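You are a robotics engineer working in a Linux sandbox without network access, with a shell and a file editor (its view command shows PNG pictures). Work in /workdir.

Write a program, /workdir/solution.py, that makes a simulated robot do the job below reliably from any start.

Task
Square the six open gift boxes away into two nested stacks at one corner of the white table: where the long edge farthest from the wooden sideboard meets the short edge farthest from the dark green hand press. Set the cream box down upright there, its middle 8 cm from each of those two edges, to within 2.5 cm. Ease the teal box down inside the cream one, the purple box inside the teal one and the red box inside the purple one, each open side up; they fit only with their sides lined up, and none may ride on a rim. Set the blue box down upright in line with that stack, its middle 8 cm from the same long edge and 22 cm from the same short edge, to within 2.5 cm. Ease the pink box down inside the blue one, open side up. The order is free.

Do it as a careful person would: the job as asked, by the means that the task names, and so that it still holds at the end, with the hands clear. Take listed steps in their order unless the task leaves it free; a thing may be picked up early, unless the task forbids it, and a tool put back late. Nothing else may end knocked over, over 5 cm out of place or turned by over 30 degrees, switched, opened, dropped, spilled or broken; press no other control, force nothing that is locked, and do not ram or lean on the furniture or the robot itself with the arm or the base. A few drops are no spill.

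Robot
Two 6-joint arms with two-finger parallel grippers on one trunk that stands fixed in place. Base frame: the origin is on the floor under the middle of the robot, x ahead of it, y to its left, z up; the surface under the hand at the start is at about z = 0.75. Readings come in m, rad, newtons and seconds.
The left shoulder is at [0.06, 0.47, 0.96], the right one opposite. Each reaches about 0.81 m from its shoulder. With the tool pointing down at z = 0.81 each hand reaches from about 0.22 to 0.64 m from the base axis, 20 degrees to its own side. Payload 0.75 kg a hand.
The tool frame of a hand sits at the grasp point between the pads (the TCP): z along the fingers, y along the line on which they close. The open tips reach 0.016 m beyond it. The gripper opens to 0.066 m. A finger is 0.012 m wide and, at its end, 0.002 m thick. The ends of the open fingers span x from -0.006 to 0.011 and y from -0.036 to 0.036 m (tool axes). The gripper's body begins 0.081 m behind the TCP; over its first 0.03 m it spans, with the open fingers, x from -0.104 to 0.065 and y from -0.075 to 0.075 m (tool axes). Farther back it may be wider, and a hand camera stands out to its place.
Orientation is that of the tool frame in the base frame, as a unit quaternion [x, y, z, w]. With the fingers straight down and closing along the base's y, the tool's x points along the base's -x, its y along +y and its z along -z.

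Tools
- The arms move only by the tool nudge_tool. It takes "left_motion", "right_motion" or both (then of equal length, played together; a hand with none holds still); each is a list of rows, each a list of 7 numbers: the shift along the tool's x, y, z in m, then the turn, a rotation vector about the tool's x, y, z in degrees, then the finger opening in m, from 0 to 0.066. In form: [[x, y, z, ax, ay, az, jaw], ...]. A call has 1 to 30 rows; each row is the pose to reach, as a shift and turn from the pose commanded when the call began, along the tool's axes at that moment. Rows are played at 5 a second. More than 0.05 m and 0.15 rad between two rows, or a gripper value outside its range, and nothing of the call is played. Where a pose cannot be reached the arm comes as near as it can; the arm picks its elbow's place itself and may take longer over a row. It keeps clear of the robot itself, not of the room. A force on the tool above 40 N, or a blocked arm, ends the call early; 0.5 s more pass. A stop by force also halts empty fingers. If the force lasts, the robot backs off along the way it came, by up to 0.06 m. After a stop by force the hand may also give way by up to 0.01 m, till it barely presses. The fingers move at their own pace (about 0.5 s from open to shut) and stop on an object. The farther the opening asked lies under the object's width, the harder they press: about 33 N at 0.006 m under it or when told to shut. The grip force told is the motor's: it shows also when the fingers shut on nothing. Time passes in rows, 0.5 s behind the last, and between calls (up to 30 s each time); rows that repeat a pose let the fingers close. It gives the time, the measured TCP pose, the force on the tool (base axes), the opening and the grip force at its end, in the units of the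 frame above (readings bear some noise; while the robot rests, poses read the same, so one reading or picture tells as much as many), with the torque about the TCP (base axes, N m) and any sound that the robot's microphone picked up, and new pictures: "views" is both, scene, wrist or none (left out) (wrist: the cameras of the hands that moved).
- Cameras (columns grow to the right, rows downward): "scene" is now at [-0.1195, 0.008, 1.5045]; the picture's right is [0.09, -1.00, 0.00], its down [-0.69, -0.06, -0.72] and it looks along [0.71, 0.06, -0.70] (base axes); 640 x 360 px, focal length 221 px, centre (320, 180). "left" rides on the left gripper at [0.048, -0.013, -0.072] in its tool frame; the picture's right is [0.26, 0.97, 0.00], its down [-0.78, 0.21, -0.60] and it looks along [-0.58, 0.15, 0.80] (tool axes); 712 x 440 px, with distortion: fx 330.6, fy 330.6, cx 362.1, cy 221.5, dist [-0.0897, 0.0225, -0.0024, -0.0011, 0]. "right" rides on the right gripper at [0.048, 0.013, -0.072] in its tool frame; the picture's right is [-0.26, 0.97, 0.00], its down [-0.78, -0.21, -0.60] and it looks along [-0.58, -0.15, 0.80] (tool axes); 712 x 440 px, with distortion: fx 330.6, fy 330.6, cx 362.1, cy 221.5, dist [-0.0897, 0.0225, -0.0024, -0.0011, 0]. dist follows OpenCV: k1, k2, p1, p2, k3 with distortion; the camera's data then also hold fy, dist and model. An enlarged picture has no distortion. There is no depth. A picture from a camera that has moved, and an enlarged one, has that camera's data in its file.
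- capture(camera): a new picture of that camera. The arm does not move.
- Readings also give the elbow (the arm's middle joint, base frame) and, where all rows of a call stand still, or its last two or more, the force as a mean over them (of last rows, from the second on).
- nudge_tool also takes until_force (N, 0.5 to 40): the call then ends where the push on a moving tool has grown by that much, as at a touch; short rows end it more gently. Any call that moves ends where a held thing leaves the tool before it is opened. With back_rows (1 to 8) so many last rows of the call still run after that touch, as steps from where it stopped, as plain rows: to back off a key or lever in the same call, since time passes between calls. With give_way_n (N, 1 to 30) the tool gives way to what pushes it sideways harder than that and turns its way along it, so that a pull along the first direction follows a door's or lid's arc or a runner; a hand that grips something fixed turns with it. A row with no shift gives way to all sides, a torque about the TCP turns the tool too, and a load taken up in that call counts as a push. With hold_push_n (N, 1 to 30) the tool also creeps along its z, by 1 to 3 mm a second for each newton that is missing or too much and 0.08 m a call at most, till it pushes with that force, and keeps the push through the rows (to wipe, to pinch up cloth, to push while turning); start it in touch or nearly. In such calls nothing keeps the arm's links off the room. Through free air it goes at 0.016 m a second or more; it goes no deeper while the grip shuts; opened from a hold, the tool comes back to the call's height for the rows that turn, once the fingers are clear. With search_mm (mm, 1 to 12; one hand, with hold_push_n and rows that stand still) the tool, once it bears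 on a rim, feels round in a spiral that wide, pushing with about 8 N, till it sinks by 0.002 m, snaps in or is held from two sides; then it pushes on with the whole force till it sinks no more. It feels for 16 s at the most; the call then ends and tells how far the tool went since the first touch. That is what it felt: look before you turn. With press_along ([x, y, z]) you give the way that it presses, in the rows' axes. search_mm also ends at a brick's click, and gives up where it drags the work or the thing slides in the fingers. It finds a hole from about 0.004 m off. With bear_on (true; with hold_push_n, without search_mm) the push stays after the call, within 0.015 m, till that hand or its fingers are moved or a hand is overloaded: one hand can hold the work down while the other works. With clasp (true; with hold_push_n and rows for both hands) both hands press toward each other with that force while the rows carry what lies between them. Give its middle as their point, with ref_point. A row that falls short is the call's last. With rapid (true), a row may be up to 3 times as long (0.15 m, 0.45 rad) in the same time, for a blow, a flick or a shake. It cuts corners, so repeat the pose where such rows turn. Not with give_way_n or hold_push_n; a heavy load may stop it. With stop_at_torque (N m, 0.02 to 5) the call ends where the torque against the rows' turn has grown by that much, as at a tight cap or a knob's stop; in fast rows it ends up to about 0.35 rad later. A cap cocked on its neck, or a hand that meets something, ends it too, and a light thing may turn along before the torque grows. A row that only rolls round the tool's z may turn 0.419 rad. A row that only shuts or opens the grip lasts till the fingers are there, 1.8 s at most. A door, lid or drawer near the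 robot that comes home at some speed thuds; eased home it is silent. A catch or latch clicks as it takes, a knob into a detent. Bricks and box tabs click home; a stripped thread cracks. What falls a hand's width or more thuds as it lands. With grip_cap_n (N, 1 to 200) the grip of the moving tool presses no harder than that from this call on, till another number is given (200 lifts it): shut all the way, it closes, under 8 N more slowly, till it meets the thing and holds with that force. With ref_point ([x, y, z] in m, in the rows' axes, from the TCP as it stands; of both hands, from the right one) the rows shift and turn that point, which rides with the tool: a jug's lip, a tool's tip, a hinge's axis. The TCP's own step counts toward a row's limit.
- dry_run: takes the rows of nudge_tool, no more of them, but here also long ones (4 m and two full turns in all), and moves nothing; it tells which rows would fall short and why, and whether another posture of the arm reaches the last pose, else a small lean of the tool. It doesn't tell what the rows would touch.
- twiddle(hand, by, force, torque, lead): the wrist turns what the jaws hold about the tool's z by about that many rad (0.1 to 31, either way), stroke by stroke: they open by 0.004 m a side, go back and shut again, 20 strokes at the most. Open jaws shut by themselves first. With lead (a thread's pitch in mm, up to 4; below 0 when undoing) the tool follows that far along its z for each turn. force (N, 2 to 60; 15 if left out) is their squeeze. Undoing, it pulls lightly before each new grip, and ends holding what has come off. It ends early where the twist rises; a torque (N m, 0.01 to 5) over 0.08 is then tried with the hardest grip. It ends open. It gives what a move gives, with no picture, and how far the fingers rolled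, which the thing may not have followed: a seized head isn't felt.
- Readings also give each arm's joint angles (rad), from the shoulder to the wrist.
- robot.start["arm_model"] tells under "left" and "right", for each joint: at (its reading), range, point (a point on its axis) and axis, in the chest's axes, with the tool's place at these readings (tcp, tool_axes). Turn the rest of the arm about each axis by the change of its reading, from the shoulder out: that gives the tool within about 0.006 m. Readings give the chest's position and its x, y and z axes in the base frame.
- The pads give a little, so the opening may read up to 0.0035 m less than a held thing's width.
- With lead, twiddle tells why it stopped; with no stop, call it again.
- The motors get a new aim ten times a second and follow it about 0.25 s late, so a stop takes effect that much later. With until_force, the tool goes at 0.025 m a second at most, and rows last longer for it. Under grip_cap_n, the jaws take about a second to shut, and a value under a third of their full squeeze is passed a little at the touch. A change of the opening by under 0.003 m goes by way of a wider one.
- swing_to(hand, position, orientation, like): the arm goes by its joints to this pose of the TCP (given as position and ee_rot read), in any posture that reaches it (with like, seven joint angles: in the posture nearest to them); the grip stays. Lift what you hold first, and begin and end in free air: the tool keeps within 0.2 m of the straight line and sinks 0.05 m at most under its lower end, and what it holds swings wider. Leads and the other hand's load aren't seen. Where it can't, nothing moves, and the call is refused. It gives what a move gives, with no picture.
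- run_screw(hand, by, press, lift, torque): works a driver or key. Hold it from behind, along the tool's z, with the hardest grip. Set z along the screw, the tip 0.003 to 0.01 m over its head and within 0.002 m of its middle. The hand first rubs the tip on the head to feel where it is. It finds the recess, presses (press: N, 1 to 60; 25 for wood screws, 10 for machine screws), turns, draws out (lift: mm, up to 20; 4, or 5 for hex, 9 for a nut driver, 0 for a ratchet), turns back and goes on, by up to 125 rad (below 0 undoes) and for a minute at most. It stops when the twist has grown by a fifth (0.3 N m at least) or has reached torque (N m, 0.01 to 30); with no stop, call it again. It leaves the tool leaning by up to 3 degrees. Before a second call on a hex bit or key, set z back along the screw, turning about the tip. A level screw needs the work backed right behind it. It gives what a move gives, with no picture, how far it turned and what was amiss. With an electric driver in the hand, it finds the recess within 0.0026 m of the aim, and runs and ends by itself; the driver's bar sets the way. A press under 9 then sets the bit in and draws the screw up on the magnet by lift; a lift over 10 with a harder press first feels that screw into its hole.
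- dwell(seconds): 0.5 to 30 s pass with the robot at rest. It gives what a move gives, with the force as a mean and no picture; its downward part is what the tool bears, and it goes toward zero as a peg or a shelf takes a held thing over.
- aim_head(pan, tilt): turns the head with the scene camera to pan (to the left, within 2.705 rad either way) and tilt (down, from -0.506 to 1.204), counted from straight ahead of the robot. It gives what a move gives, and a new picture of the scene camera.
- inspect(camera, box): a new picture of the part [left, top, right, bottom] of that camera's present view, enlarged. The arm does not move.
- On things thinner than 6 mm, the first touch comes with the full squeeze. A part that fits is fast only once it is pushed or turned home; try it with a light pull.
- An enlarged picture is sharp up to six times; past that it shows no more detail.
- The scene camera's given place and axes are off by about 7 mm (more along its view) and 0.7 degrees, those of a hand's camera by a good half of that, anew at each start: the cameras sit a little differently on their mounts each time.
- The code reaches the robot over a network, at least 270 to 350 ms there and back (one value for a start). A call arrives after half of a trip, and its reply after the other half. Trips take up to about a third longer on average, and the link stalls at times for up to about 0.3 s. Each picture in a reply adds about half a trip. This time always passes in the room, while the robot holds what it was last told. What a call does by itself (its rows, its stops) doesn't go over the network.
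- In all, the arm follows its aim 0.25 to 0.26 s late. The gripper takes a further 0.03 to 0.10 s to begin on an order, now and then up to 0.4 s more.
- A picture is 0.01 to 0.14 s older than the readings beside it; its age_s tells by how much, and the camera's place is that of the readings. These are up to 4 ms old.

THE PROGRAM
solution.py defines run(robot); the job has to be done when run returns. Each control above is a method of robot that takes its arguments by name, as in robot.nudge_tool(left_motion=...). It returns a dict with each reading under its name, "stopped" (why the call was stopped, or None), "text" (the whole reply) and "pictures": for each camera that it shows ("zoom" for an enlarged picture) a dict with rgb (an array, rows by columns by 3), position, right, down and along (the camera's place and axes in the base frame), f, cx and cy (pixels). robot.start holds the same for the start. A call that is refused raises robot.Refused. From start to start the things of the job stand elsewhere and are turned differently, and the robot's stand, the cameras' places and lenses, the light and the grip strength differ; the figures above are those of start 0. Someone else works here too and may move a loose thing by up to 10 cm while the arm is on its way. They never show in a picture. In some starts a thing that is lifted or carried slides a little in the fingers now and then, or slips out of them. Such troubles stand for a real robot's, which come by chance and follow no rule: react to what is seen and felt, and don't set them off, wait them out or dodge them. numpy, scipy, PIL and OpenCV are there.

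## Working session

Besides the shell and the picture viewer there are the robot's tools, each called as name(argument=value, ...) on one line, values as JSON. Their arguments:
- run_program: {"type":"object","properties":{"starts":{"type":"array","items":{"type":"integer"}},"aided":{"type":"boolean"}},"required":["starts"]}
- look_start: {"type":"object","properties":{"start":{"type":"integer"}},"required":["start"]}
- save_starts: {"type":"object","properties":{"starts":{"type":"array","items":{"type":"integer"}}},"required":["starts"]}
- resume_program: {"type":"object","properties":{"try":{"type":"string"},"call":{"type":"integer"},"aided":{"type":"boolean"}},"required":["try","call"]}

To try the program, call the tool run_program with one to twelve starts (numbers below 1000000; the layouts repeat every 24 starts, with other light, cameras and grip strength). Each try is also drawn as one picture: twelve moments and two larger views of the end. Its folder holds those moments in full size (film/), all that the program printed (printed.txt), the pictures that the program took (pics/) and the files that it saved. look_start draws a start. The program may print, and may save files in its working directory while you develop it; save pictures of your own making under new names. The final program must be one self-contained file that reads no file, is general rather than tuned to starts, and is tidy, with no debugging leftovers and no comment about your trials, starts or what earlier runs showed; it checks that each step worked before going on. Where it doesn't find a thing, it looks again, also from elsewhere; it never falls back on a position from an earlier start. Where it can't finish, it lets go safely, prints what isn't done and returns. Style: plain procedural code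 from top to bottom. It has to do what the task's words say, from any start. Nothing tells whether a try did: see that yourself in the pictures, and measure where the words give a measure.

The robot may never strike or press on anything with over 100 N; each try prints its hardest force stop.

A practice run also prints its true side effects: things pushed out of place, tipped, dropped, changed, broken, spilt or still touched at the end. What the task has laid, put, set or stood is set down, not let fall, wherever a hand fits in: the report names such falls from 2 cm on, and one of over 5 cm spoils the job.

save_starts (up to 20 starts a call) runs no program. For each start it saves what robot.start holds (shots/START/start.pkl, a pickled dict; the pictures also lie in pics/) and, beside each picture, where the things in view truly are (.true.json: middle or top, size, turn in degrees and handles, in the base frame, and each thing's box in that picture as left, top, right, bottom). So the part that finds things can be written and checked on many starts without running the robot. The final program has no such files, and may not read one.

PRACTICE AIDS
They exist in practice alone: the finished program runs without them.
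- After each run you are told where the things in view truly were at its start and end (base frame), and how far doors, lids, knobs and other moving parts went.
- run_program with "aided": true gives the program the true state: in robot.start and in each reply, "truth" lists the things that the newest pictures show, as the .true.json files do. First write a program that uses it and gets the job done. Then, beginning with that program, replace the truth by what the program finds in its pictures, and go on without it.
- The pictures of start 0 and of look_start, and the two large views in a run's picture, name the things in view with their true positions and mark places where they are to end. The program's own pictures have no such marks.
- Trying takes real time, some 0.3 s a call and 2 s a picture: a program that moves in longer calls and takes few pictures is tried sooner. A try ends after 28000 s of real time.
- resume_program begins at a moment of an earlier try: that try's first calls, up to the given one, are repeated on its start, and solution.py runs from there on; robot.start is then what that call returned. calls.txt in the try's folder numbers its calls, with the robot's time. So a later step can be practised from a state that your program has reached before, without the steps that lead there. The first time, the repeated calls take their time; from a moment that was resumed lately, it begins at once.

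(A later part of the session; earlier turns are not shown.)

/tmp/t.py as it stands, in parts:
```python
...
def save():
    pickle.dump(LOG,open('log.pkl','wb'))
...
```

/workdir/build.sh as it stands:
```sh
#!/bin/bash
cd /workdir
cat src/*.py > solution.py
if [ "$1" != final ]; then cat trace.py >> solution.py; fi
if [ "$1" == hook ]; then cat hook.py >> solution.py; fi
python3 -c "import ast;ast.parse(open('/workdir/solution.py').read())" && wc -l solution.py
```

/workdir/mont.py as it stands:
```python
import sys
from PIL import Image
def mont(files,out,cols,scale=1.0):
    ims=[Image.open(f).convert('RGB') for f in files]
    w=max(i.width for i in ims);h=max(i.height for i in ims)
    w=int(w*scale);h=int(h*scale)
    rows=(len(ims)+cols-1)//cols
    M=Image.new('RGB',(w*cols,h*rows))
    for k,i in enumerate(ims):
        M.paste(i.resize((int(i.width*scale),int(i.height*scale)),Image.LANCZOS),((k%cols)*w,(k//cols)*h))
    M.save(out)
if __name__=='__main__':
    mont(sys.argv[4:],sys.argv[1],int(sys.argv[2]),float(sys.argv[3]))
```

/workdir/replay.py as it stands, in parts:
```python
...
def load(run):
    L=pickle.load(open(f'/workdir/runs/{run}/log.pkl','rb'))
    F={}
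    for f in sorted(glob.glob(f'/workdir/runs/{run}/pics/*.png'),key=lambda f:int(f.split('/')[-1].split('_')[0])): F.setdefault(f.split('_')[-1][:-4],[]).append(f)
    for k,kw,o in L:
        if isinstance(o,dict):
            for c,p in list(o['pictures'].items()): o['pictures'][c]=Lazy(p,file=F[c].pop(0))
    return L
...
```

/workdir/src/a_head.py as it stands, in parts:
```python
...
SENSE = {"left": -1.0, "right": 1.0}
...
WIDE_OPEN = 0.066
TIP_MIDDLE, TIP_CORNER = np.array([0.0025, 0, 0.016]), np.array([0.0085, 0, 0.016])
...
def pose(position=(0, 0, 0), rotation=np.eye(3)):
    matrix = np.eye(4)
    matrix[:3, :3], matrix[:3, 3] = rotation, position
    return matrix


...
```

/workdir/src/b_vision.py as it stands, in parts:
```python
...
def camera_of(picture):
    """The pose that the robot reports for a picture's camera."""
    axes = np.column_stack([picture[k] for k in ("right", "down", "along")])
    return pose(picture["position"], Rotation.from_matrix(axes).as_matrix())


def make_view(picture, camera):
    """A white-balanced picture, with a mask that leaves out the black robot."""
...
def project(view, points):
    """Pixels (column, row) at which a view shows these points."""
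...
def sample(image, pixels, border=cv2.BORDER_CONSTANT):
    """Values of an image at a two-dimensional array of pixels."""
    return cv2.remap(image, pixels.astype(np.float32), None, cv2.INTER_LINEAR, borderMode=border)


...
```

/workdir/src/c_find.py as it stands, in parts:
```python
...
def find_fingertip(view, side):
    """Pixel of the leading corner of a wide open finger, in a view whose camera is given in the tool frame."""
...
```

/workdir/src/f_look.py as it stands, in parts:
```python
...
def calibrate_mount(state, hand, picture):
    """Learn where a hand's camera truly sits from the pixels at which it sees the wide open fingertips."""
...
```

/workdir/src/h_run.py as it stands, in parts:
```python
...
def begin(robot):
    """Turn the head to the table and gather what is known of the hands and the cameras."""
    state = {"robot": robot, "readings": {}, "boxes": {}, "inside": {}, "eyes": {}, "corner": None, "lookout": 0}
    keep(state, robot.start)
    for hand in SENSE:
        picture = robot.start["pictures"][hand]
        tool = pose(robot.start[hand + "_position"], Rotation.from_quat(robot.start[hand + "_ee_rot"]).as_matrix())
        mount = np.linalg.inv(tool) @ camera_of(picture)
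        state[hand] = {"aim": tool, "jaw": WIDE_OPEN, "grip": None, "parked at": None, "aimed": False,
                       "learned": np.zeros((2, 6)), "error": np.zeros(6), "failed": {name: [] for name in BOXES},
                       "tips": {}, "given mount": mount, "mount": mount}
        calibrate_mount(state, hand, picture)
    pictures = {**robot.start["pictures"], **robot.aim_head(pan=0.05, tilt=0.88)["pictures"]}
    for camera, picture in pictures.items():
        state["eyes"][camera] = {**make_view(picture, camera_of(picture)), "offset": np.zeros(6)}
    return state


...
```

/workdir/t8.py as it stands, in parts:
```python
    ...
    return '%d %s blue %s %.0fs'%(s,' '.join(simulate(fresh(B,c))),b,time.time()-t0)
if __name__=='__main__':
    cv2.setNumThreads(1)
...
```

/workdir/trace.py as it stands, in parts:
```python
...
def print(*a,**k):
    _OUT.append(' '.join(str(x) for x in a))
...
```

View /workdir/v/s99.png

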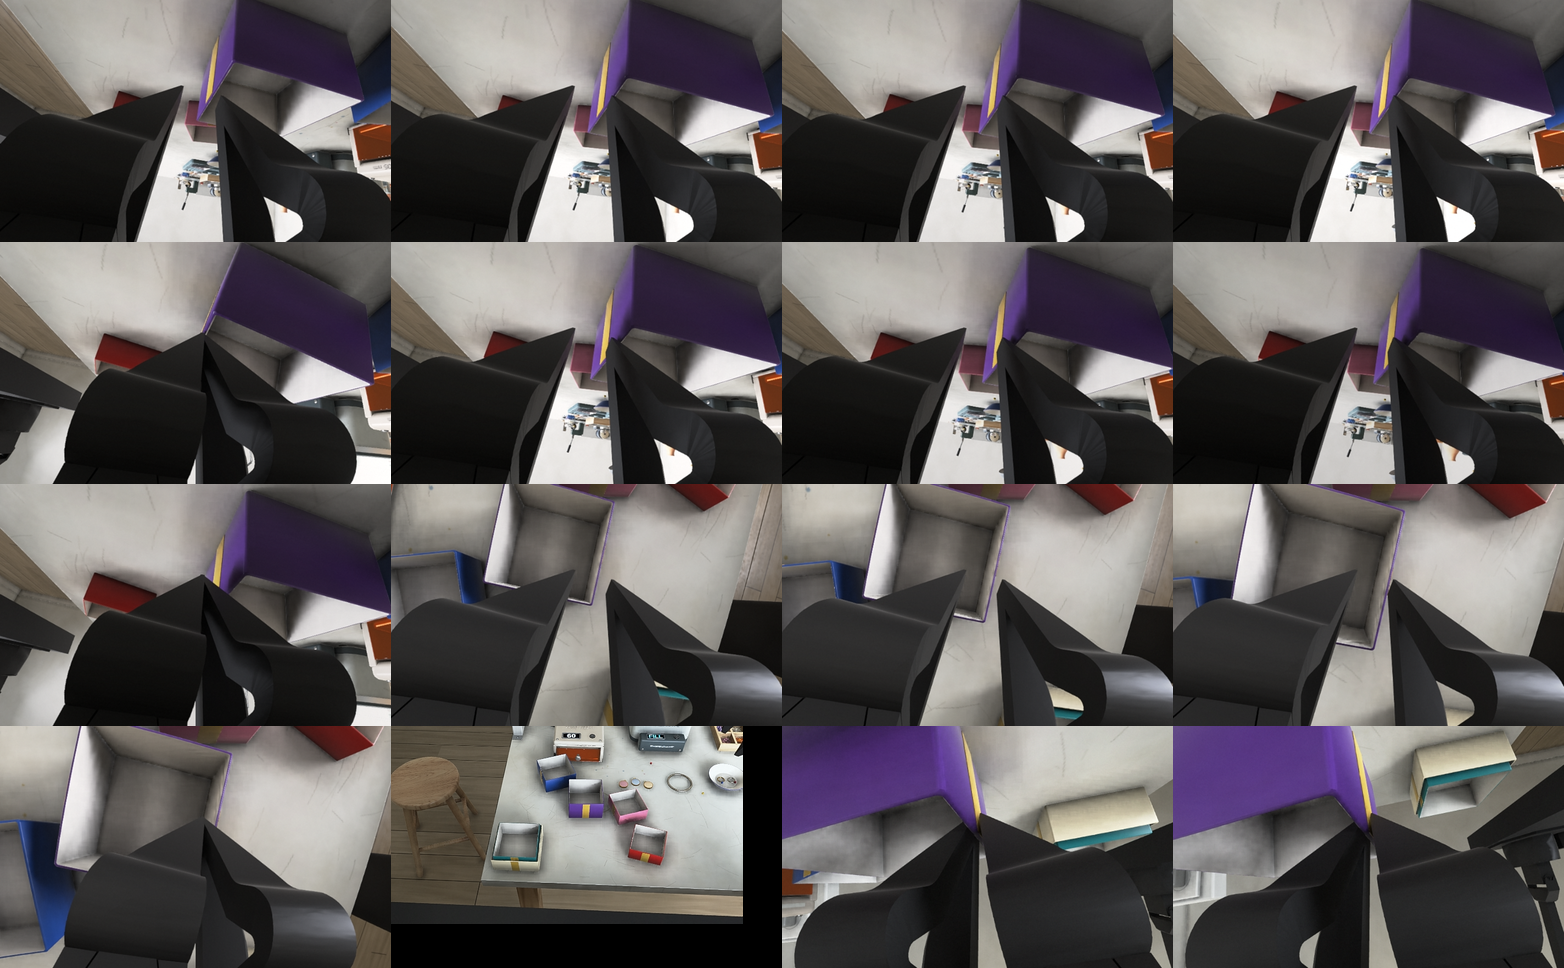

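View /workdir/v/s97.png

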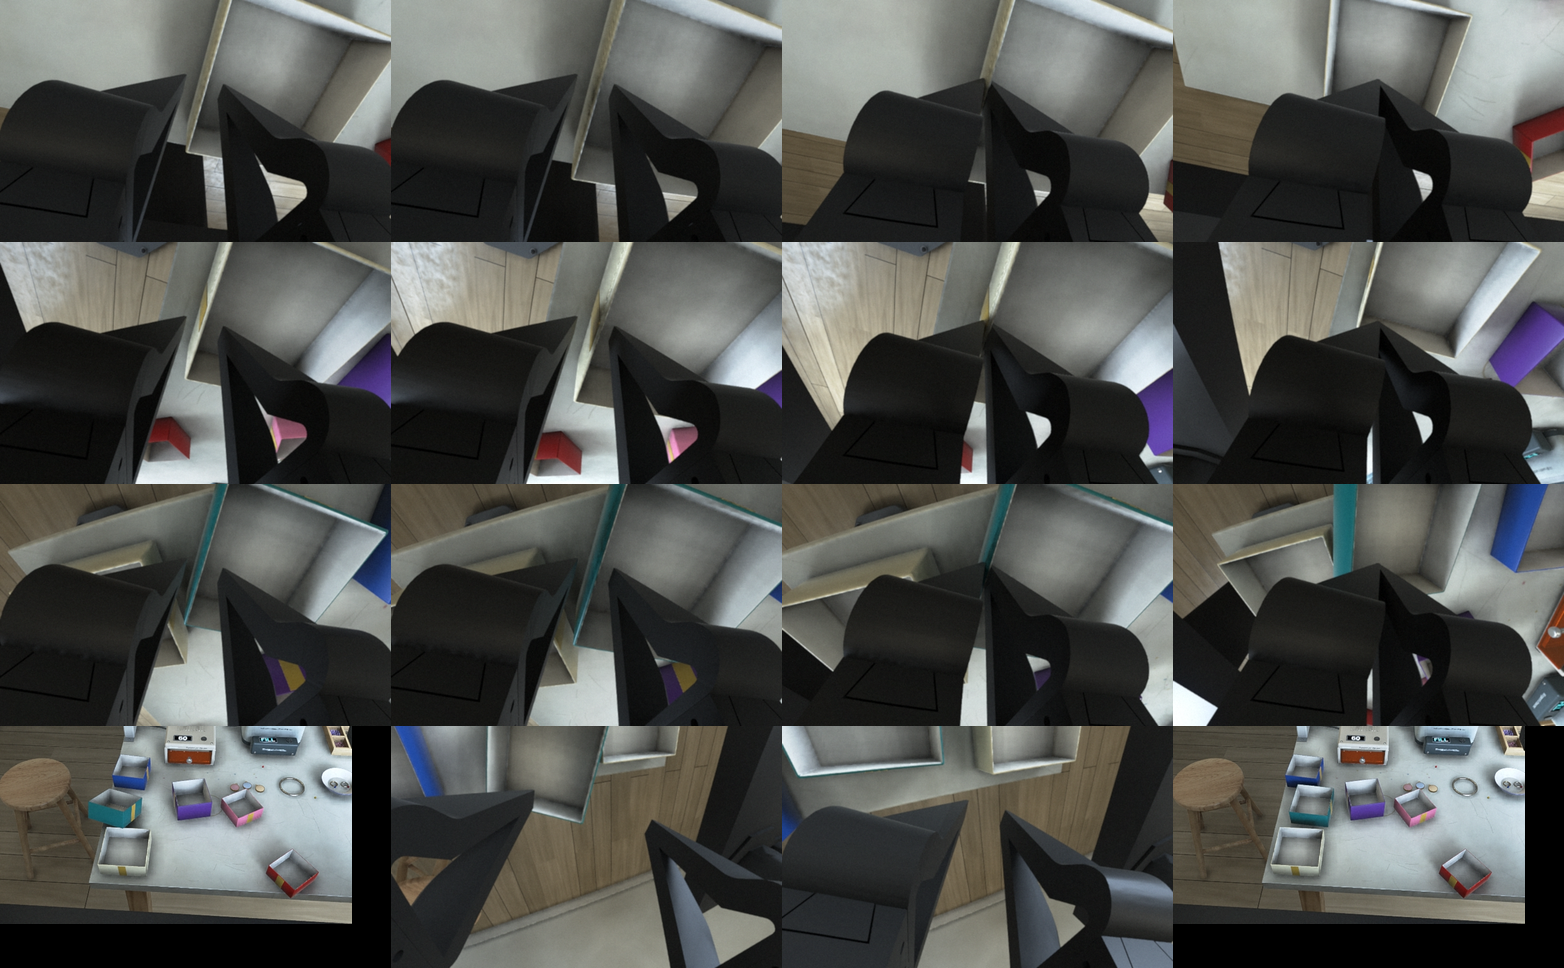

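```bash
cd /workdir; cp solution.py final_v1.py; ./build.sh; sed -n 60,100p trace.py
```

```text
1451 solution.py
        r=np.linalg.inv(B[host])@B[name];d=B[name][:3,3]-B[host][:3,3]
        s='rel xy %s over rim %s yaw %.1f'%(d[:2]*1e3,(corners_of(name,r)[:4][:,2]-BOXES[host][1])*1e3,np.degrees(square_angle(yaw_of(r))))+' host '+_ag(o,host,B)+str(B[host][:2,3]*1e3)
        a,b=_truth(state,name),_truth(state,host)
        if a and b: s+=' TRUE %s z %.0f yaw %.0f tilt %s'%((np.array(a['centre'])-b['centre'])[:2]*1e3,(a['foot_top_z'][0]-b['foot_top_z'][1])*1e3,(a['yaw']-b['yaw']+45)%90-45,a['tilt'])
    else:
        s='at %s z %s yaw %.1f'%(B[name][:2,3]*1e3,(corners_of(name,B[name])[:4][:,2]-TABLE_Z)*1e3,np.degrees(square_angle(yaw_of(B[name]))))
        a=_truth(state,name)
        if a: s+=' TRUE %s %s tilt %s'%(a['centre'],a['foot_top_z'],a['tilt'])
    print(_n(),'  watch',name,_ag(o,name,B),s,'err',state[hand]['error']*_U)
def _shift(state,name,plan,host=None):
    _S['grip']=plan[2]
    if plan[1]: print(_n(),'SHIFT',name,'->',host or plan[3][:2,3]*1e3,plan[1],'cost %.1f lean %.0f'%(plan[0],np.degrees(np.arccos(-plan[2][2,2]))),'q',joints_for(plan[1],state['boxes'][name]@plan[2]),joints_for(plan[1],plan[3]@plan[2]),'mount',(state[plan[1]]['mount']-state[plan[1]]['given mount'])[:3,3]*1e3,{k:len(v) for k,v in state[plan[1]]['tips'].items()})
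def _follow(o,state,hand,path,**k):
    if _S.get('joints',0): print(_n(),'      joints miss',(joints_now(state,hand)-path[-1])*1e3,'tool',difference(tool_pose(hand,path[-1]),tool_pose(hand,joints_now(state,hand)))[:3]*1e3,'F',np.array(state['readings'][hand+'_force']))
_wrap('survey',_survey);_wrap('sight',_sight);_wrap('check_grip',_grip,_grip0);_wrap('watch_load',_watch);_wrap('shift_box',None,_shift);_wrap('follow',_follow)
_SNAP=[]
def _snap(tag):
    def f(state,*a,**k):
        c={k_:(dict(v) if isinstance(v,dict) else v) for k_,v in state.items() if k_ not in('robot','eyes')}
        c['eyes']={n:{k_:v for k_,v in e.items() if k_ not in('image','free','maps')} for n,e in state['eyes'].items()}
        _SNAP.append((len(_LOG)-1,tag,_pickle.loads(_pickle.dumps(c)),[x for x in a if not isinstance(x,dict)]))
    return f
for _f in ('survey','sight','check_grip','watch_load','shift_box'): _wrap(_f,None,_snap(_f))
_run=run
def run(robot):
    t0=_time.process_time()
    try: _run(_Rec(robot))
    except Exception: print(_tb.format_exc())
    finally:
        if type(robot).__name__!='Fake':
            _pickle.dump([(k,kw,o if isinstance(o,str) else {**o,'pictures':{c:{**p,'rgb':None} for c,p in o.get('pictures',{}).items()}}) for k,kw,o in _LOG],open('log.pkl','wb'))
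            _pickle.dump(_SNAP,open('snap.pkl','wb'))
            open('trace.txt','w').write('\n'.join(_OUT)+'\n')
        _b.print([o[:1500] for o in _OUT if o.startswith(('Not done','Traceback','Setback'))],'setbacks',sum('Setback:' in o for o in _OUT),'calls',len(_LOG),'pics',sum(len(o.get('pictures',{})) for k,kw,o in _LOG if isinstance(o,dict)),'cpu %.0f'%(_time.process_time()-t0))
```

run_program(starts=[97,99], aided=true)

```text
start 97: the program ran to its end; ended at 510 s after 241 calls; force stops 0; side effects: none; picture: runs/021_start97/film.png
truly, at the start (base frame, m): large gift box middle [0.36, -0.03, 0.771], turned -90.0 degrees; table front strip top [0.41, -0.75, 0.75], turned -90.0 degrees; wide gift box middle [0.495, 0.172, 0.773], turned 152.0 degrees; spare box top [0.36, -0.03, 0.754], turned -90.0 degrees; tall gift box middle [0.533, -0.001, 0.778], turned -167.0 degrees; stock box top [0.495, 0.172, 0.754], turned 152.0 degrees; small gift box middle [0.324, -0.242, 0.768], turned 39.0 degrees; medium gift box middle [0.634, 0.174, 0.773], turned 174.0 degrees; small gift box middle [0.52, -0.137, 0.768], turned 120.0 degrees; stock box top [0.634, 0.174, 0.754], turned 174.0 degrees; resin pendant middle [0.613, -0.196, 0.752], turned -60.0 degrees; resin pendant middle [0.613, -0.126, 0.752], turned -110.0 degrees; resin pendant middle [0.623, -0.161, 0.752], turned -85.0 degrees
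truly, at the end (base frame, m): large gift box middle [0.36, 0.151, 0.771], turned -90.0 degrees; table front strip top [0.41, -0.75, 0.75], turned -90.0 degrees; wide gift box middle [0.362, 0.151, 0.777], turned 180.0 degrees; spare box top [0.36, 0.151, 0.754], turned -90.0 degrees; tall gift box middle [0.36, 0.15, 0.786], turned 180.0 degrees; stock box top [0.362, 0.151, 0.758], turned 180.0 degrees; small gift box middle [0.359, 0.149, 0.78], turned 0.0 degrees; stock box top [0.36, 0.15, 0.762], turned 180.0 degrees; medium gift box middle [0.361, 0.011, 0.773], turned 180.0 degrees; small gift box middle [0.361, 0.011, 0.772], turned 180.0 degrees; stock box top [0.361, 0.011, 0.754], turned 180.0 degrees; stray pony bead middle [0.585, -0.35, 0.752], turned -90.0 degrees; metal bangle middle [0.625, -0.29, 0.753], turned -90.0 degrees; resin pendant middle [0.613, -0.196, 0.752], turned -60.0 degrees; resin pendant middle [0.623, -0.161, 0.752], turned -85.0 degrees; ring dish middle [0.635, -0.425, 0.762], turned -90.0 degrees
truly, parts that move: uv lamp start key slides from 0 (shut) to 2 (open) mm: -0 at the start, -0 to -0 on the way, -0 at the end; uv lamp tray slides from 0 (shut) to 95 (open) mm: 0 at the start, 0 to 0 on the way, 0 at the end
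[] setbacks 0 calls 242 pics 167 cpu 78

start 99: the program ran to its end; ended at 499 s after 236 calls; force stops 0; side effects: none; picture: runs/021_start99/film.png
truly, at the start (base frame, m): large gift box middle [0.371, -0.006, 0.771], turned -120.0 degrees; wide gift box middle [0.5, 0.15, 0.773], turned -90.0 degrees; spare box top [0.371, -0.006, 0.754], turned -120.0 degrees; tall gift box middle [0.51, 0.01, 0.778], turned -90.0 degrees; stock box top [0.5, 0.15, 0.754], turned -90.0 degrees; small gift box middle [0.388, -0.17, 0.768], turned 76.0 degrees; medium gift box middle [0.627, 0.072, 0.773], turned -159.0 degrees; small gift box middle [0.511, -0.128, 0.768], turned -161.0 degrees; stock box top [0.627, 0.072, 0.754], turned -159.0 degrees; resin pendant middle [0.613, -0.126, 0.752], turned -110.0 degrees; resin pendant middle [0.613, -0.195, 0.752], turned -60.0 degrees; resin pendant middle [0.623, -0.161, 0.752], turned -85.0 degrees; metal bangle middle [0.625, -0.29, 0.753], turned -90.0 degrees; uv lamp start key middle [0.73, -0.03, 0.829], slid to -0.0 (shut 0.0, open 0.002)
truly, at the end (base frame, m): large gift box middle [0.363, 0.151, 0.771], turned -90.0 degrees; table front strip top [0.41, -0.75, 0.75], turned -90.0 degrees; wide gift box middle [0.365, 0.15, 0.777], turned -90.0 degrees; spare box top [0.363, 0.151, 0.754], turned -90.0 degrees; tall gift box middle [0.367, 0.151, 0.786], turned -89.0 degrees; stock box top [0.365, 0.15, 0.758], turned -90.0 degrees; small gift box middle [0.367, 0.151, 0.78], turned 91.0 degrees; stock box top [0.367, 0.151, 0.762], turned -89.0 degrees; medium gift box middle [0.358, 0.006, 0.773], turned -90.0 degrees; small gift box middle [0.359, 0.007, 0.772], turned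 -91.0 degrees; stock box top [0.358, 0.006, 0.754], turned -90.0 degrees; stray pony bead middle [0.585, -0.35, 0.752], turned -90.0 degrees; metal bangle middle [0.625, -0.29, 0.753], turned -90.0 degrees; resin pendant middle [0.613, -0.195, 0.752], turned -60.0 degrees; resin pendant middle [0.623, -0.161, 0.752], turned -85.0 degrees; ring dish middle [0.635, -0.425, 0.762], turned -90.0 degrees
truly, parts that move: uv lamp start key slides from 0 (shut) to 2 (open) mm: -0 at the start, -0 to -0 on the way, -0 at the end; uv lamp tray slides from 0 (shut) to 95 (open) mm: 0 at the start, 0 to 0 on the way, 0 at the end
[] setbacks 0 calls 237 pics 165 cpu 86
```

```bash
cd /workdir; grep -n "SHIFT\|  grip\|sight" runs/021_start99/trace.txt | cut -c1-260 | head -50; cd runs/020_start99/pics; python3 /workdir/mont.py /workdir/v/s99.png 2 1.0 100_left.png 101_left.png 134_left.png 136_left.png; cat 100_left.json; cat ../../021_start99/pics/000_left.json; cat 000_left.json
```

```text
8:#9 SHIFT cream -> [366. 148.] left cost 0.2 lean 0 q [ 1.   0.8  1.2  0.   1.1 -1.1] [ 0.9  0.5  1.8 -0.   0.8 -0.7] mount [ 2.5 -1.   1.8] {1: 1}
9:#10   sight cream 0.87:126 err [ 1.2 -3.8 -0.6 -1.9  1.   6.4] miss [-4.6  1.  93.8 -0.5  0.5  0.8]
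10:#11   sight cream 0.80:116 err [ 0.6 -4.5 -0.2 -2.1  0.8  6.8] miss [-0.  -1.9 48.3  0.1 -0.1  0.3]
11:#12   sight cream 0.83:114 err [ 0.4 -4.8 -0.7 -2.1  0.7  6.8] miss [ 0.9 -0.9 26.4  0.1 -0.2 -0.2]
12:#13   sight cream 0.78:99 err [ 0.1 -4.8 -0.5 -1.9  0.6  6.9] miss [ 0.6 -0.1  0.8  0.2 -0.1  0.3]
13:#14   grip cream 0.75:59 w 2.3 change [ 0.3 -0.4 -0.9 -0.1 -0.   0. ] depth 14.1 wall -1.7
14:#15   grip cream 0.74:58 w 2.3 change [ 0.   0.2  4.6 -0.9 -0.2  0.1] depth 9.6 wall -1.8
15:#16   grip cream 0.63:59 w 2.3 change [ 0.  -0.1 -0.  -0.2  0.3  0.1] depth 9.6 wall -1.9
26:#32 SHIFT teal -> cream left cost 0.0 lean 0 q [ 0.7  0.7  1.3 -0.   1.1 -0.9] [ 0.9  0.5  1.8  0.   0.9 -0.7] mount [ 2.5 -1.   1.8] {1: 1}
27:#33   sight teal 0.89:129 err [ 1.4 -5.1 -1.9 -2.1  0.4  6.7] miss [-3.1  3.5 90.7 -0.4  0.3  0.2]
28:#34   sight teal 0.92:110 err [ 1.7 -5.1 -2.  -2.2  0.3  6.8] miss [ 0.2  0.5 45.6 -0.   0.2 -0.2]
29:#35   sight teal 0.82:111 err [ 1.3 -5.4 -1.2 -2.1  0.4  6.9] miss [-0.2 -0.2 22.5  0.1  0.2 -0.1]
30:#36   sight teal 0.81:91 err [ 1.3 -5.8 -0.5 -2.1  0.3  7. ] miss [-0.8 -0.7  1.3  0.  -0.   0. ]
31:#37   grip teal 0.72:65 w 2.3 change [ 0.7  0.1 -0.3  1.5  0.4  0. ] depth 10.7 wall -1.9
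32:#38   grip teal 0.83:64 w 2.3 change [ 0.1  0.  -0.3 -0.1 -0.4  0. ] depth 11.0 wall -2.0
33:#39   grip teal 0.82:73 w 2.3 change [-0.2  0.4  9.2 -2.3  0.2  0.1] depth 1.9 wall -1.7
34:#40   grip teal 0.76:72 w 2.3 change [-0.  -0.2  0.3  0.9  0.2  0. ] depth 1.6 wall -1.6
47:#64 SHIFT purple -> teal left cost 5.7 lean 32 q [ 0.7  0.9  1.1  0.6  0.8 -1.2] [ 0.7  0.3  2.1  1.   0.5 -1.7] mount [ 2.5 -1.   1.8] {1: 1}
48:#65   sight purple 0.72:116 err [ 5.9 -3.5  2.2 -2.1  2.8  6.1] miss [ 2.2 55.9 81.9 -0.1  2.6  0.1]
49:#66   sight purple 0.79:102 err [ 6.6 -3.   3.2 -2.1  2.9  6.1] miss [ 0.4 27.6 41.9  0.3  0.2  0.3]
50:#67   sight purple 0.82:94 err [ 6.4 -2.8  3.  -2.   3.1  6. ] miss [-0.7 12.2 21.5  0.   0.1  0.3]
51:#68   sight purple 0.70:71 err [ 7.  -2.2  2.8 -2.1  3.2  6.1] miss [-1.  -0.6  0.3 -0.1  0.1  0.2]
52:#69   grip purple 0.71:59 w 2.3 change [ 1.  -0.3 -0.  -0.2  0.1 -0. ] depth 11.6 wall -2.3
53:#70   grip purple 0.72:61 w 2.3 change [-0.   0.1 -0.2  0.5 -0.1  0.1] depth 11.9 wall -2.2
54:#71   grip purple 0.69:61 w 2.3 change [ 0.1 -0.3 -0.  -0.3 -0.1  0.1] depth 11.9 wall -2.4
67:#95 SHIFT red -> [ 356. -112.] right cost 19.0 lean 0 q [0.8 0.7 1.5 0.  1.  1. ] [0.9 0.7 1.4 0.  1.  0.9] mount [-0.5 -0.2  5.1] {-1: 1, 1: 1}
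68:#96   sight red 0.96:142 err [ 1.7  0.6  0.   7.   3.7 -5.6] miss [-5.  -6.1 88.6  0.2  1.3 -0.9]
69:#97   sight red 0.95:118 err [ 2.3  0.3 -0.2  6.7  3.6 -6.1] miss [-1.1 -0.6 49.2 -0.1 -0.1 -0.6]
70:#98   sight red 0.95:116 err [ 2.4  1.2  0.5  6.5  3.4 -6.3] miss [-0.4  0.5 23.2 -0.7  0.2 -0.2]
71:#99   sight red 0.79:117 err [ 2.8  0.6  0.8  5.9  3.2 -6.6] miss [-1.3  0.2 -0.5 -0.6  0.  -0.3]
72:#100   grip red 0.75:93 w 2.3 change [-0.1  0.5 -1.  -0.   0.1  0. ] depth 15.5 wall -1.4
73:#101   grip red 0.75:93 w 2.3 change [-0. -0. -0. -0. -0.  0.] depth 15.5 wall -1.4
74:#102   grip red 0.76:92 w 2.3 change [ 0.  0.  0.  0. -0.  0.] depth 15.5 wall -1.4
75:#103   grip red 0.73:94 w 2.3 change [ 0.  0.  0.  0. -0.  0.] depth 15.5 wall -1.4
86:#120 SHIFT red -> [506. 158.] left cost 4.5 lean 24 q [ 1.1  0.9  1.   0.3  0.8 -0.6] [ 0.5  0.7  1.6  0.5  0.8 -1.5] mount [ 2.5 -1.   1.8] {1: 1}
87:#121   sight red 0.96:141 err [ 5.1 -3.2  2.7 -2.   3.2  6.4] miss [ 1.3 38.6 92.9 -0.5  2.7  0.5]
88:#122   sight red 0.96:122 err [ 5.  -3.7  3.6 -2.   3.   6.3] miss [ 1.8 18.6 47.  -0.5  0.  -0. ]
89:#123   sight red 0.91:116 err [ 5.9 -2.7  2.8 -1.7  3.2  6.6] miss [ 0.5  9.4 23.5 -0.2  0.   0.1]
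90:#124   sight red 0.86:110 err [ 5.5 -2.8  3.5 -1.8  3.3  6.6] miss [-0.1  0.2  1.5 -0.3  0.2  0.2]
91:#125   sight red 0.86:111 err [ 4.9 -3.2  3.9 -1.8  3.4  6.4] miss [-0.3 -0.4  1.3 -0.2  0.2  0.1]
92:#126   grip red 0.66:98 w 2.3 change [-0.4 -0.2 -0.3  0.1 -0.1  0. ] depth 11.4 wall -1.4
93:#127   grip red 0.78:85 w 2.3 change [ 0.1  0.   0.  -0.1  0.2  0.1] depth 11.3 wall -1.4
94:#128   grip red 0.81:84 w 2.3 change [-0.7 -0.2 -0.8  0.2 -0.4 -0.1] depth 12.2 wall -1.5
105:#145 SHIFT red -> purple left cost 0.3 lean 4 q [ 0.6  0.8  1.2 -0.   1.  -2.5] [ 0.8  0.5  1.7 -0.1  0.8 -2.2] mount [ 1.7 -0.3  3.1] {1: 2, -1: 1}
106:#146   sight red 1.00:115 err [-1.9 -2.  -2.3 -2.9  0.2  7. ] miss [-10.1   4.6  95.8  -1.    0.3   0.2]
107:#147   sight red 1.00:99 err [-2.3 -1.8 -1.5 -2.9 -0.3  6.9] miss [-4.9 -0.4 55.8 -0.1 -0.1  0.2]
108:#148   sight red 0.91:102 err [-1.9 -2.  -0.6 -2.9 -0.1  7.4] miss [-1.5  0.  32.5  0.2 -0.1  0.2]
109:#149   sight red 0.69:91 err [-1.3 -1.1 -0.1 -2.7 -0.3  7.7] miss [-1.   0.1 -0.3  0.2  0.3  0.2]
110:#150   grip red 0.79:99 w 53.8 change [ 0.2 -0.1 -0.6  0.   0.   0.1] depth 21.2 wall -39.4
111:#151   grip red 0.74:99 w 53.8 change [0.  0.  0.  0.  0.2 0. ] depth 21.2 wall -39.5
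{"position": [0.449, 0.1031, 0.8586], "right": [0.9873, 0.1449, -0.0657], "down": [0.1177, -0.387, 0.9145], "along": [0.1071, -0.9106, -0.3991], "f": 330.6, "cx": 362.1, "cy": 221.5, "fy": 330.6, "dist": [-0.0897, 0.0225, -0.0024, -0.0011, 0], "model": "radial", "age_s": 0.101}{"position": [0.2866, 0.1035, 1.0703], "right": [-0.2561, 0.9666, 0.0112], "down": [0.779, 0.1995, 0.5945], "along": [0.5723, 0.161, -0.8041], "f": 330.6, "cx": 362.1, "cy": 221.5, "fy": 330.6, "dist": [-0.0897, 0.0225, -0.0024, -0.0011, 0], "model": "radial", "age_s": 0.105}{"position": [0.2866, 0.1035, 1.0703], "right": [-0.2561, 0.9666, 0.0112], "down": [0.779, 0.1995, 0.5945], "along": [0.5723, 0.161, -0.8041], "f": 330.6, "cx": 362.1, "cy": 221.5, "fy": 330.6, "dist": [-0.0897, 0.0225, -0.0024, -0.0011, 0], "model": "radial", "age_s": 0.105}
```

View /workdir/v/s99.png

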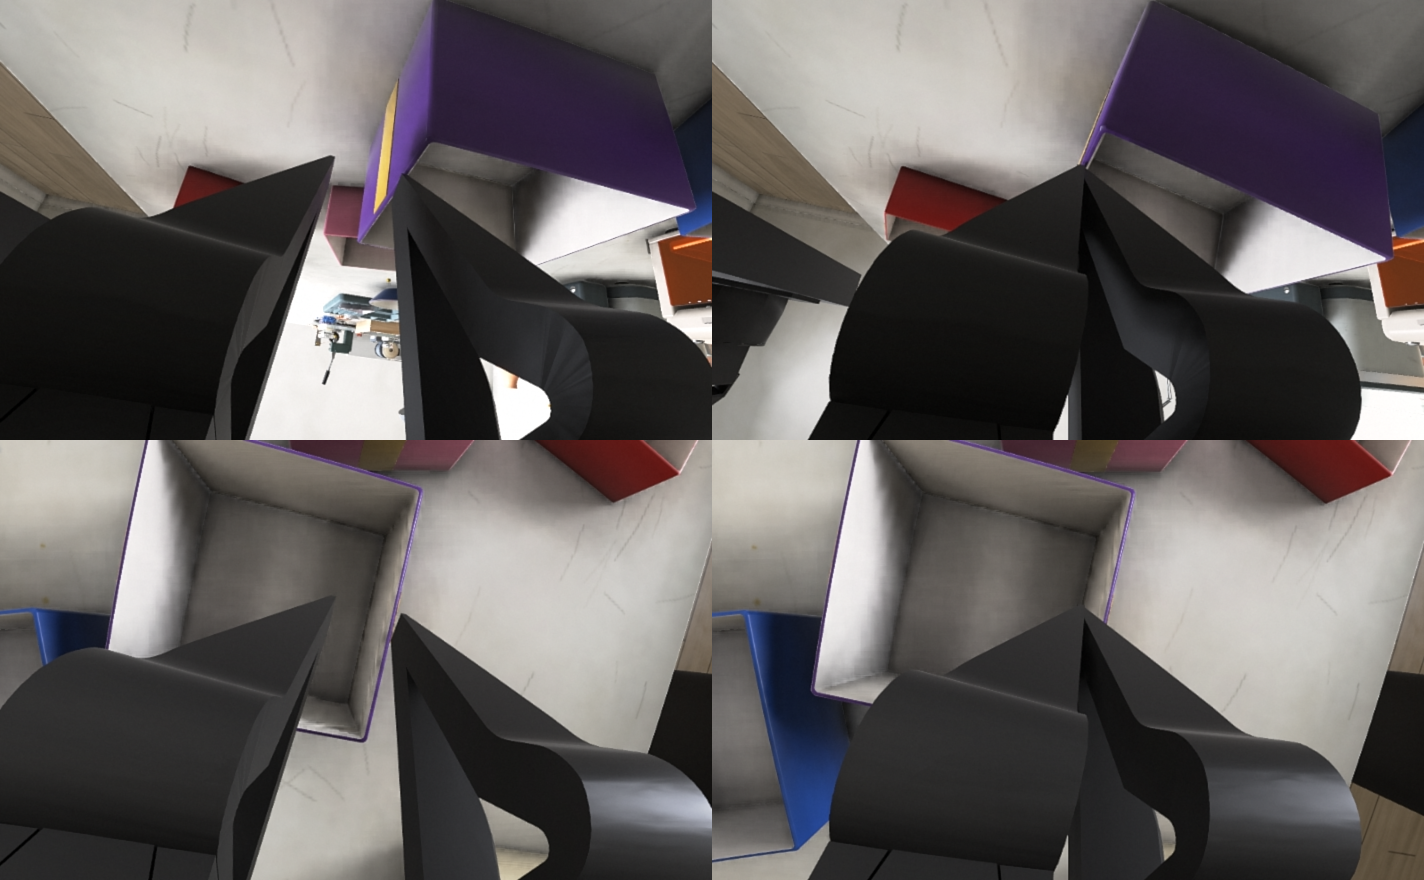

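```bash
cd /workdir; cat > t24.py <<'E'
"""t24.py RUN.. : fingertip detections and the mount that follows from a try's pictures."""
import sys,glob,json,numpy as np,pickle
from PIL import Image
G={};exec(open(sys.argv[1]).read(),G);globals().update({k:v for k,v in G.items() if not k.startswith('__')})
np.set_printoptions(precision=1,suppress=True,linewidth=200)
MOUNT={}
st=pickle.load(open(sorted(glob.glob('shots/*/start.pkl'))[0],'rb'))
for h in SENSE:
    tool=pose(st[h+'_position'],Rotation.from_quat(st[h+'_ee_rot']).as_matrix());MOUNT[h]=np.linalg.inv(tool)@camera_of(st['pictures'][h])
def pic(f):
    p=json.load(open(f[:-4]+'.json'));p['rgb']=np.array(Image.open(f).convert('RGB'));return p
for r in sys.argv[2:]:
  for h in SENSE:
    fs=sorted(glob.glob(f'runs/{r}/pics/*_{h}.png'));allf=sorted(glob.glob(f'runs/{r}/pics/*.png'))
    first=[f for f in fs if '/000_' in f or ('zoom' in allf[allf.index(f)-1] )]
    s={h:{'tips':{},'given mount':MOUNT[h],'mount':MOUNT[h]}}
    for f in first:
        p=pic(f);v=make_view(p,MOUNT[h]);d=[find_fingertip(v,sd) for sd in(-1,1)]
        calibrate_mount(s,h,p)
        print(r,f[-14:],[None if x is None else x for x in d],(s[h]['mount']-MOUNT[h])[:3,3]*1e3)
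E
python3 t24.py final_v1.py 020_start99 021_start99
```

```text
020_start99 s/000_left.png [None, array([472.1, 191.3])] [ 2.5 -0.9  1.7]
020_start99 s/013_left.png [None, None] [ 2.5 -0.9  1.7]
020_start99 s/043_left.png [None, array([497.4, 138.6])] [-5.8 -2.  -1.1]
020_start99 s/093_left.png [array([296. , 174.8]), array([472.1, 191.6])] [ 16.7 -12.  -16.3]
020_start99 s/111_left.png [None, None] [ 16.7 -12.  -16.3]
020_start99 s/131_left.png [None, array([471.8, 191.5])] [ 16.7 -12.1 -16.3]
020_start99 s/224_left.png [array([253.3, 138. ]), None] [ 8.4 -5.4 -5.6]
020_start99 s/252_left.png [array([253. , 137.3]), array([472.1, 191.6])] [ 1.8 -0.2  2.9]
020_start99 s/286_left.png [None, array([472.7, 192.3])] [ 1.8 -0.2  2.9]
020_start99 /000_right.png [array([246.4, 187.9]), array([473.4, 132.3])] [-0.7  0.9  5.4]
020_start99 /148_right.png [array([246.7, 187.9]), array([473.7, 133. ])] [-0.6  0.9  5.4]
020_start99 /198_right.png [None, array([473.2, 132.6])] [-0.6  0.9  5.4]
020_start99 /315_right.png [array([247.1, 187.9]), array([472.5, 132.8])] [-0.6  0.9  5.3]
021_start99 s/000_left.png [None, array([472.1, 191.3])] [ 2.5 -0.9  1.7]
021_start99 s/013_left.png [None, None] [ 2.5 -0.9  1.7]
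021_start99 s/042_left.png [None, None] [ 2.5 -0.9  1.7]
021_start99 s/082_left.png [None, None] [ 2.5 -0.9  1.7]
021_start99 s/148_left.png [array([252.9, 138. ]), array([471.8, 191.9])] [ 1.8 -0.1  3. ]
021_start99 s/176_left.png [array([253.9, 137.7]), array([471.5, 191.6])] [ 1.9 -0.2  2.8]
021_start99 s/211_left.png [None, array([472.7, 192.3])] [ 1.9 -0.2  2.9]
021_start99 /000_right.png [array([246.4, 187.9]), array([473.4, 132.3])] [-0.7  0.9  5.4]
021_start99 /119_right.png [None, array([473.2, 132.6])] [-0.7  0.9  5.4]
021_start99 /241_right.png [array([246.7, 187.9]), array([472.7, 132.7])] [-0.6  0.9  5.3]
```

```bash
cd /workdir; cat > t25.py <<'E'
"""Gather the wide-open hand pictures of all tries."""
import sys,glob,json,numpy as np,pickle,os
from PIL import Image
from multiprocessing import Pool
G={};exec(open('final_v1.py').read(),G);globals().update({k:v for k,v in G.items() if not k.startswith('__')})
np.set_printoptions(precision=1,suppress=True,linewidth=200)
MOUNT={}
st=pickle.load(open(sorted(glob.glob('shots/*/start.pkl'))[0],'rb'))
for h in SENSE:
    tool=pose(st[h+'_position'],Rotation.from_quat(st[h+'_ee_rot']).as_matrix());MOUNT[h]=np.linalg.inv(tool)@camera_of(st['pictures'][h])
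def pic(f):
    p=json.load(open(f[:-4]+'.json'));p['rgb']=np.array(Image.open(f).convert('RGB'));return p
def job(a):
    r,h=a
    allf=sorted(glob.glob(f'{r}/pics/*.png'));fs=[f for f in allf if f.endswith(f'_{h}.png')]
    first=[f for f in fs if '/000_' in f or ('zoom' in allf[allf.index(f)-1] and 'zoom' in allf[allf.index(f)-2] and 'zoom' in allf[allf.index(f)-3])]
    s={h:{'tips':{},'given mount':MOUNT[h],'mount':MOUNT[h]}};out=[]
    for f in first:
        p=pic(f);v=make_view(p,MOUNT[h]);d=[find_fingertip(v,sd) for sd in(-1,1)]
        calibrate_mount(s,h,p)
        out.append((f,d,(s[h]['mount']-MOUNT[h])[:3,3]*1e3))
    return r,h,out
if __name__=='__main__':
    rs=[r for r in sorted(glob.glob('runs/0*')) if int(r[5:8])>=10 and os.path.exists(r+'/pics/000_left.png')]
    res=Pool(4).map(job,[(r,h) for r in rs for h in SENSE])
    pickle.dump((MOUNT,res),open('v/tips.pkl','wb'))
    n=bad=none=0
    for r,h,out in res:
        for k in(0,1):
            D=[o[1][k] for o in out if o[1][k] is not None];n+=len(out);none+=len(out)-len(D)
            if D:
                D=np.array(D);m=D[np.argmax([(np.linalg.norm(D-d,axis=1)<3).sum() for d in D])]
                b=np.linalg.norm(D-m,axis=1)>4;bad+=b.sum()
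                if b.any(): print(r,h,k,m,D[b],len(D))
        e=[np.linalg.norm(o[2]-out[-1][2]) for o in out[1:]]
        if e and max(e)>3: print('   MOUNT',r,h,np.array(e))
    print(len(res),n,'none',none,'bad',bad)
E
nproc; OMP_NUM_THREADS=1 python3 t25.py
```

```text
2
runs/013_start11 left 1 [472.8 192.9] [[503.8 167.3]] 5
   MOUNT runs/013_start11 left [6.2 6.3 6.3 6.3 0.2 0.  0. ]
runs/013_start14 left 0 [259.7 143.4] [[301.7 176.7]] 9
   MOUNT runs/013_start14 left [14.   0.1  0.1  0.   0.   0.   0.1  0. ]
runs/013_start16 right 1 [487.2 120.2] [[485.7 106.7]] 3
runs/013_start19 right 1 [464.4 146. ] [[496.9 112.8]] 3
   MOUNT runs/013_start19 right [8.2 0. ]
runs/013_start9 left 1 [490.5 181.6] [[491.5 160.9]] 8
runs/014_start13 left 1 [481.1 169.9] [[495.1 165.3]] 3
runs/014_start9 left 1 [490.5 181.6] [[491.8 142.6]] 2
   MOUNT runs/014_start9 left [3.4 0.  0.  0.  0.  0. ]
runs/015_start22 left 1 [475.8 169.3] [[476.8 134.9]] 3
   MOUNT runs/015_start22 left [0.  0.1 3.1 3.1 3.  3.1 0.  0. ]
runs/015_start29 left 1 [475.4 182.9] [[470.6 177.4]] 3
runs/017_start37 left 1 [462.4 167.6] [[491.5 144.2]] 5
runs/019_start12 left 0 [269.5 132.3] [[305.7 142.7]] 9
runs/019_start16 right 1 [487.4 120.2] [[485.7 106.7]] 5
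runs/020_start101 left 1 [462.4 172.3] [[471.4 160.9]] 4
runs/020_start103 right 0 [256.1 184.8] [[261.1 181.5]] 2
runs/020_start97 left 1 [475.7 170.6] [[490.7 143.3]] 7
runs/020_start99 left 0 [253.3 138. ] [[296.  174.8]] 3
runs/020_start99 left 1 [472.1 191.3] [[497.4 138.6]] 6
   MOUNT runs/020_start99 left [ 1.6  8.8 27.1 27.1 27.1 12.   0.   0. ]
160 1546 none 408 bad 17
```

```bash
cd /workdir; cat > t26.py <<'E'
import pickle,json,numpy as np,cv2
from PIL import Image
G={};exec(open('final_v1.py').read(),G);globals().update({k:v for k,v in G.items() if not k.startswith('__')})
MOUNT,res=pickle.load(open('v/tips.pkl','rb'))
def pic(f):
    p=json.load(open(f[:-4]+'.json'));p['rgb']=np.array(Image.open(f).convert('RGB'));return p
acc={};Z=5
for r,h,out in res[-70:]:
    for f,d,m in out[:4]:
        if all(x is None for x in d): continue
        v=make_view(pic(f),MOUNT[h])
        for k in(0,1):
            if d[k] is not None:
                w=d[k]+np.dstack(np.meshgrid(*[np.arange(-70,70,1/Z)]*2))
                acc.setdefault((h,k),[]).append(np.minimum(sample(v['image'],w).max(2),0.8))
ims=[]
for (h,k),L in sorted(acc.items()):
    a=np.median(L,0);side=2*k-1;print(h,side,len(L))
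    im=cv2.cvtColor((a/0.8*255).astype(np.uint8),cv2.COLOR_GRAY2RGB)
    tip=TIP_CORNER+(0,side*WIDE_OPEN/2,0);p0=project(v|{'camera':MOUNT[h]},tip)
    for t in np.linspace(0,1,9):
        for q,c in((tip+t*np.array([-0.012,0,0]),(255,0,0)),(tip+(0,side*0.0015,0)+t*0.02*np.array([0.25,side*0.5,-1]),(0,255,0))):
            p=(project(v|{'camera':MOUNT[h]},q)-p0+70)*Z;cv2.circle(im,tuple(np.round(p).astype(int).tolist()),3,c,-1)
    ims.append(im)
pickle.dump({k:np.median(L,0) for k,L in acc.items()},open('v/tipavg.pkl','wb'))
Image.fromarray(np.vstack([np.hstack(ims[:2]),np.hstack(ims[2:])])).save('v/tipavg.png')
E
python3 t26.py
```

```text
left -1 103
left 1 72
right -1 92
right 1 90
```

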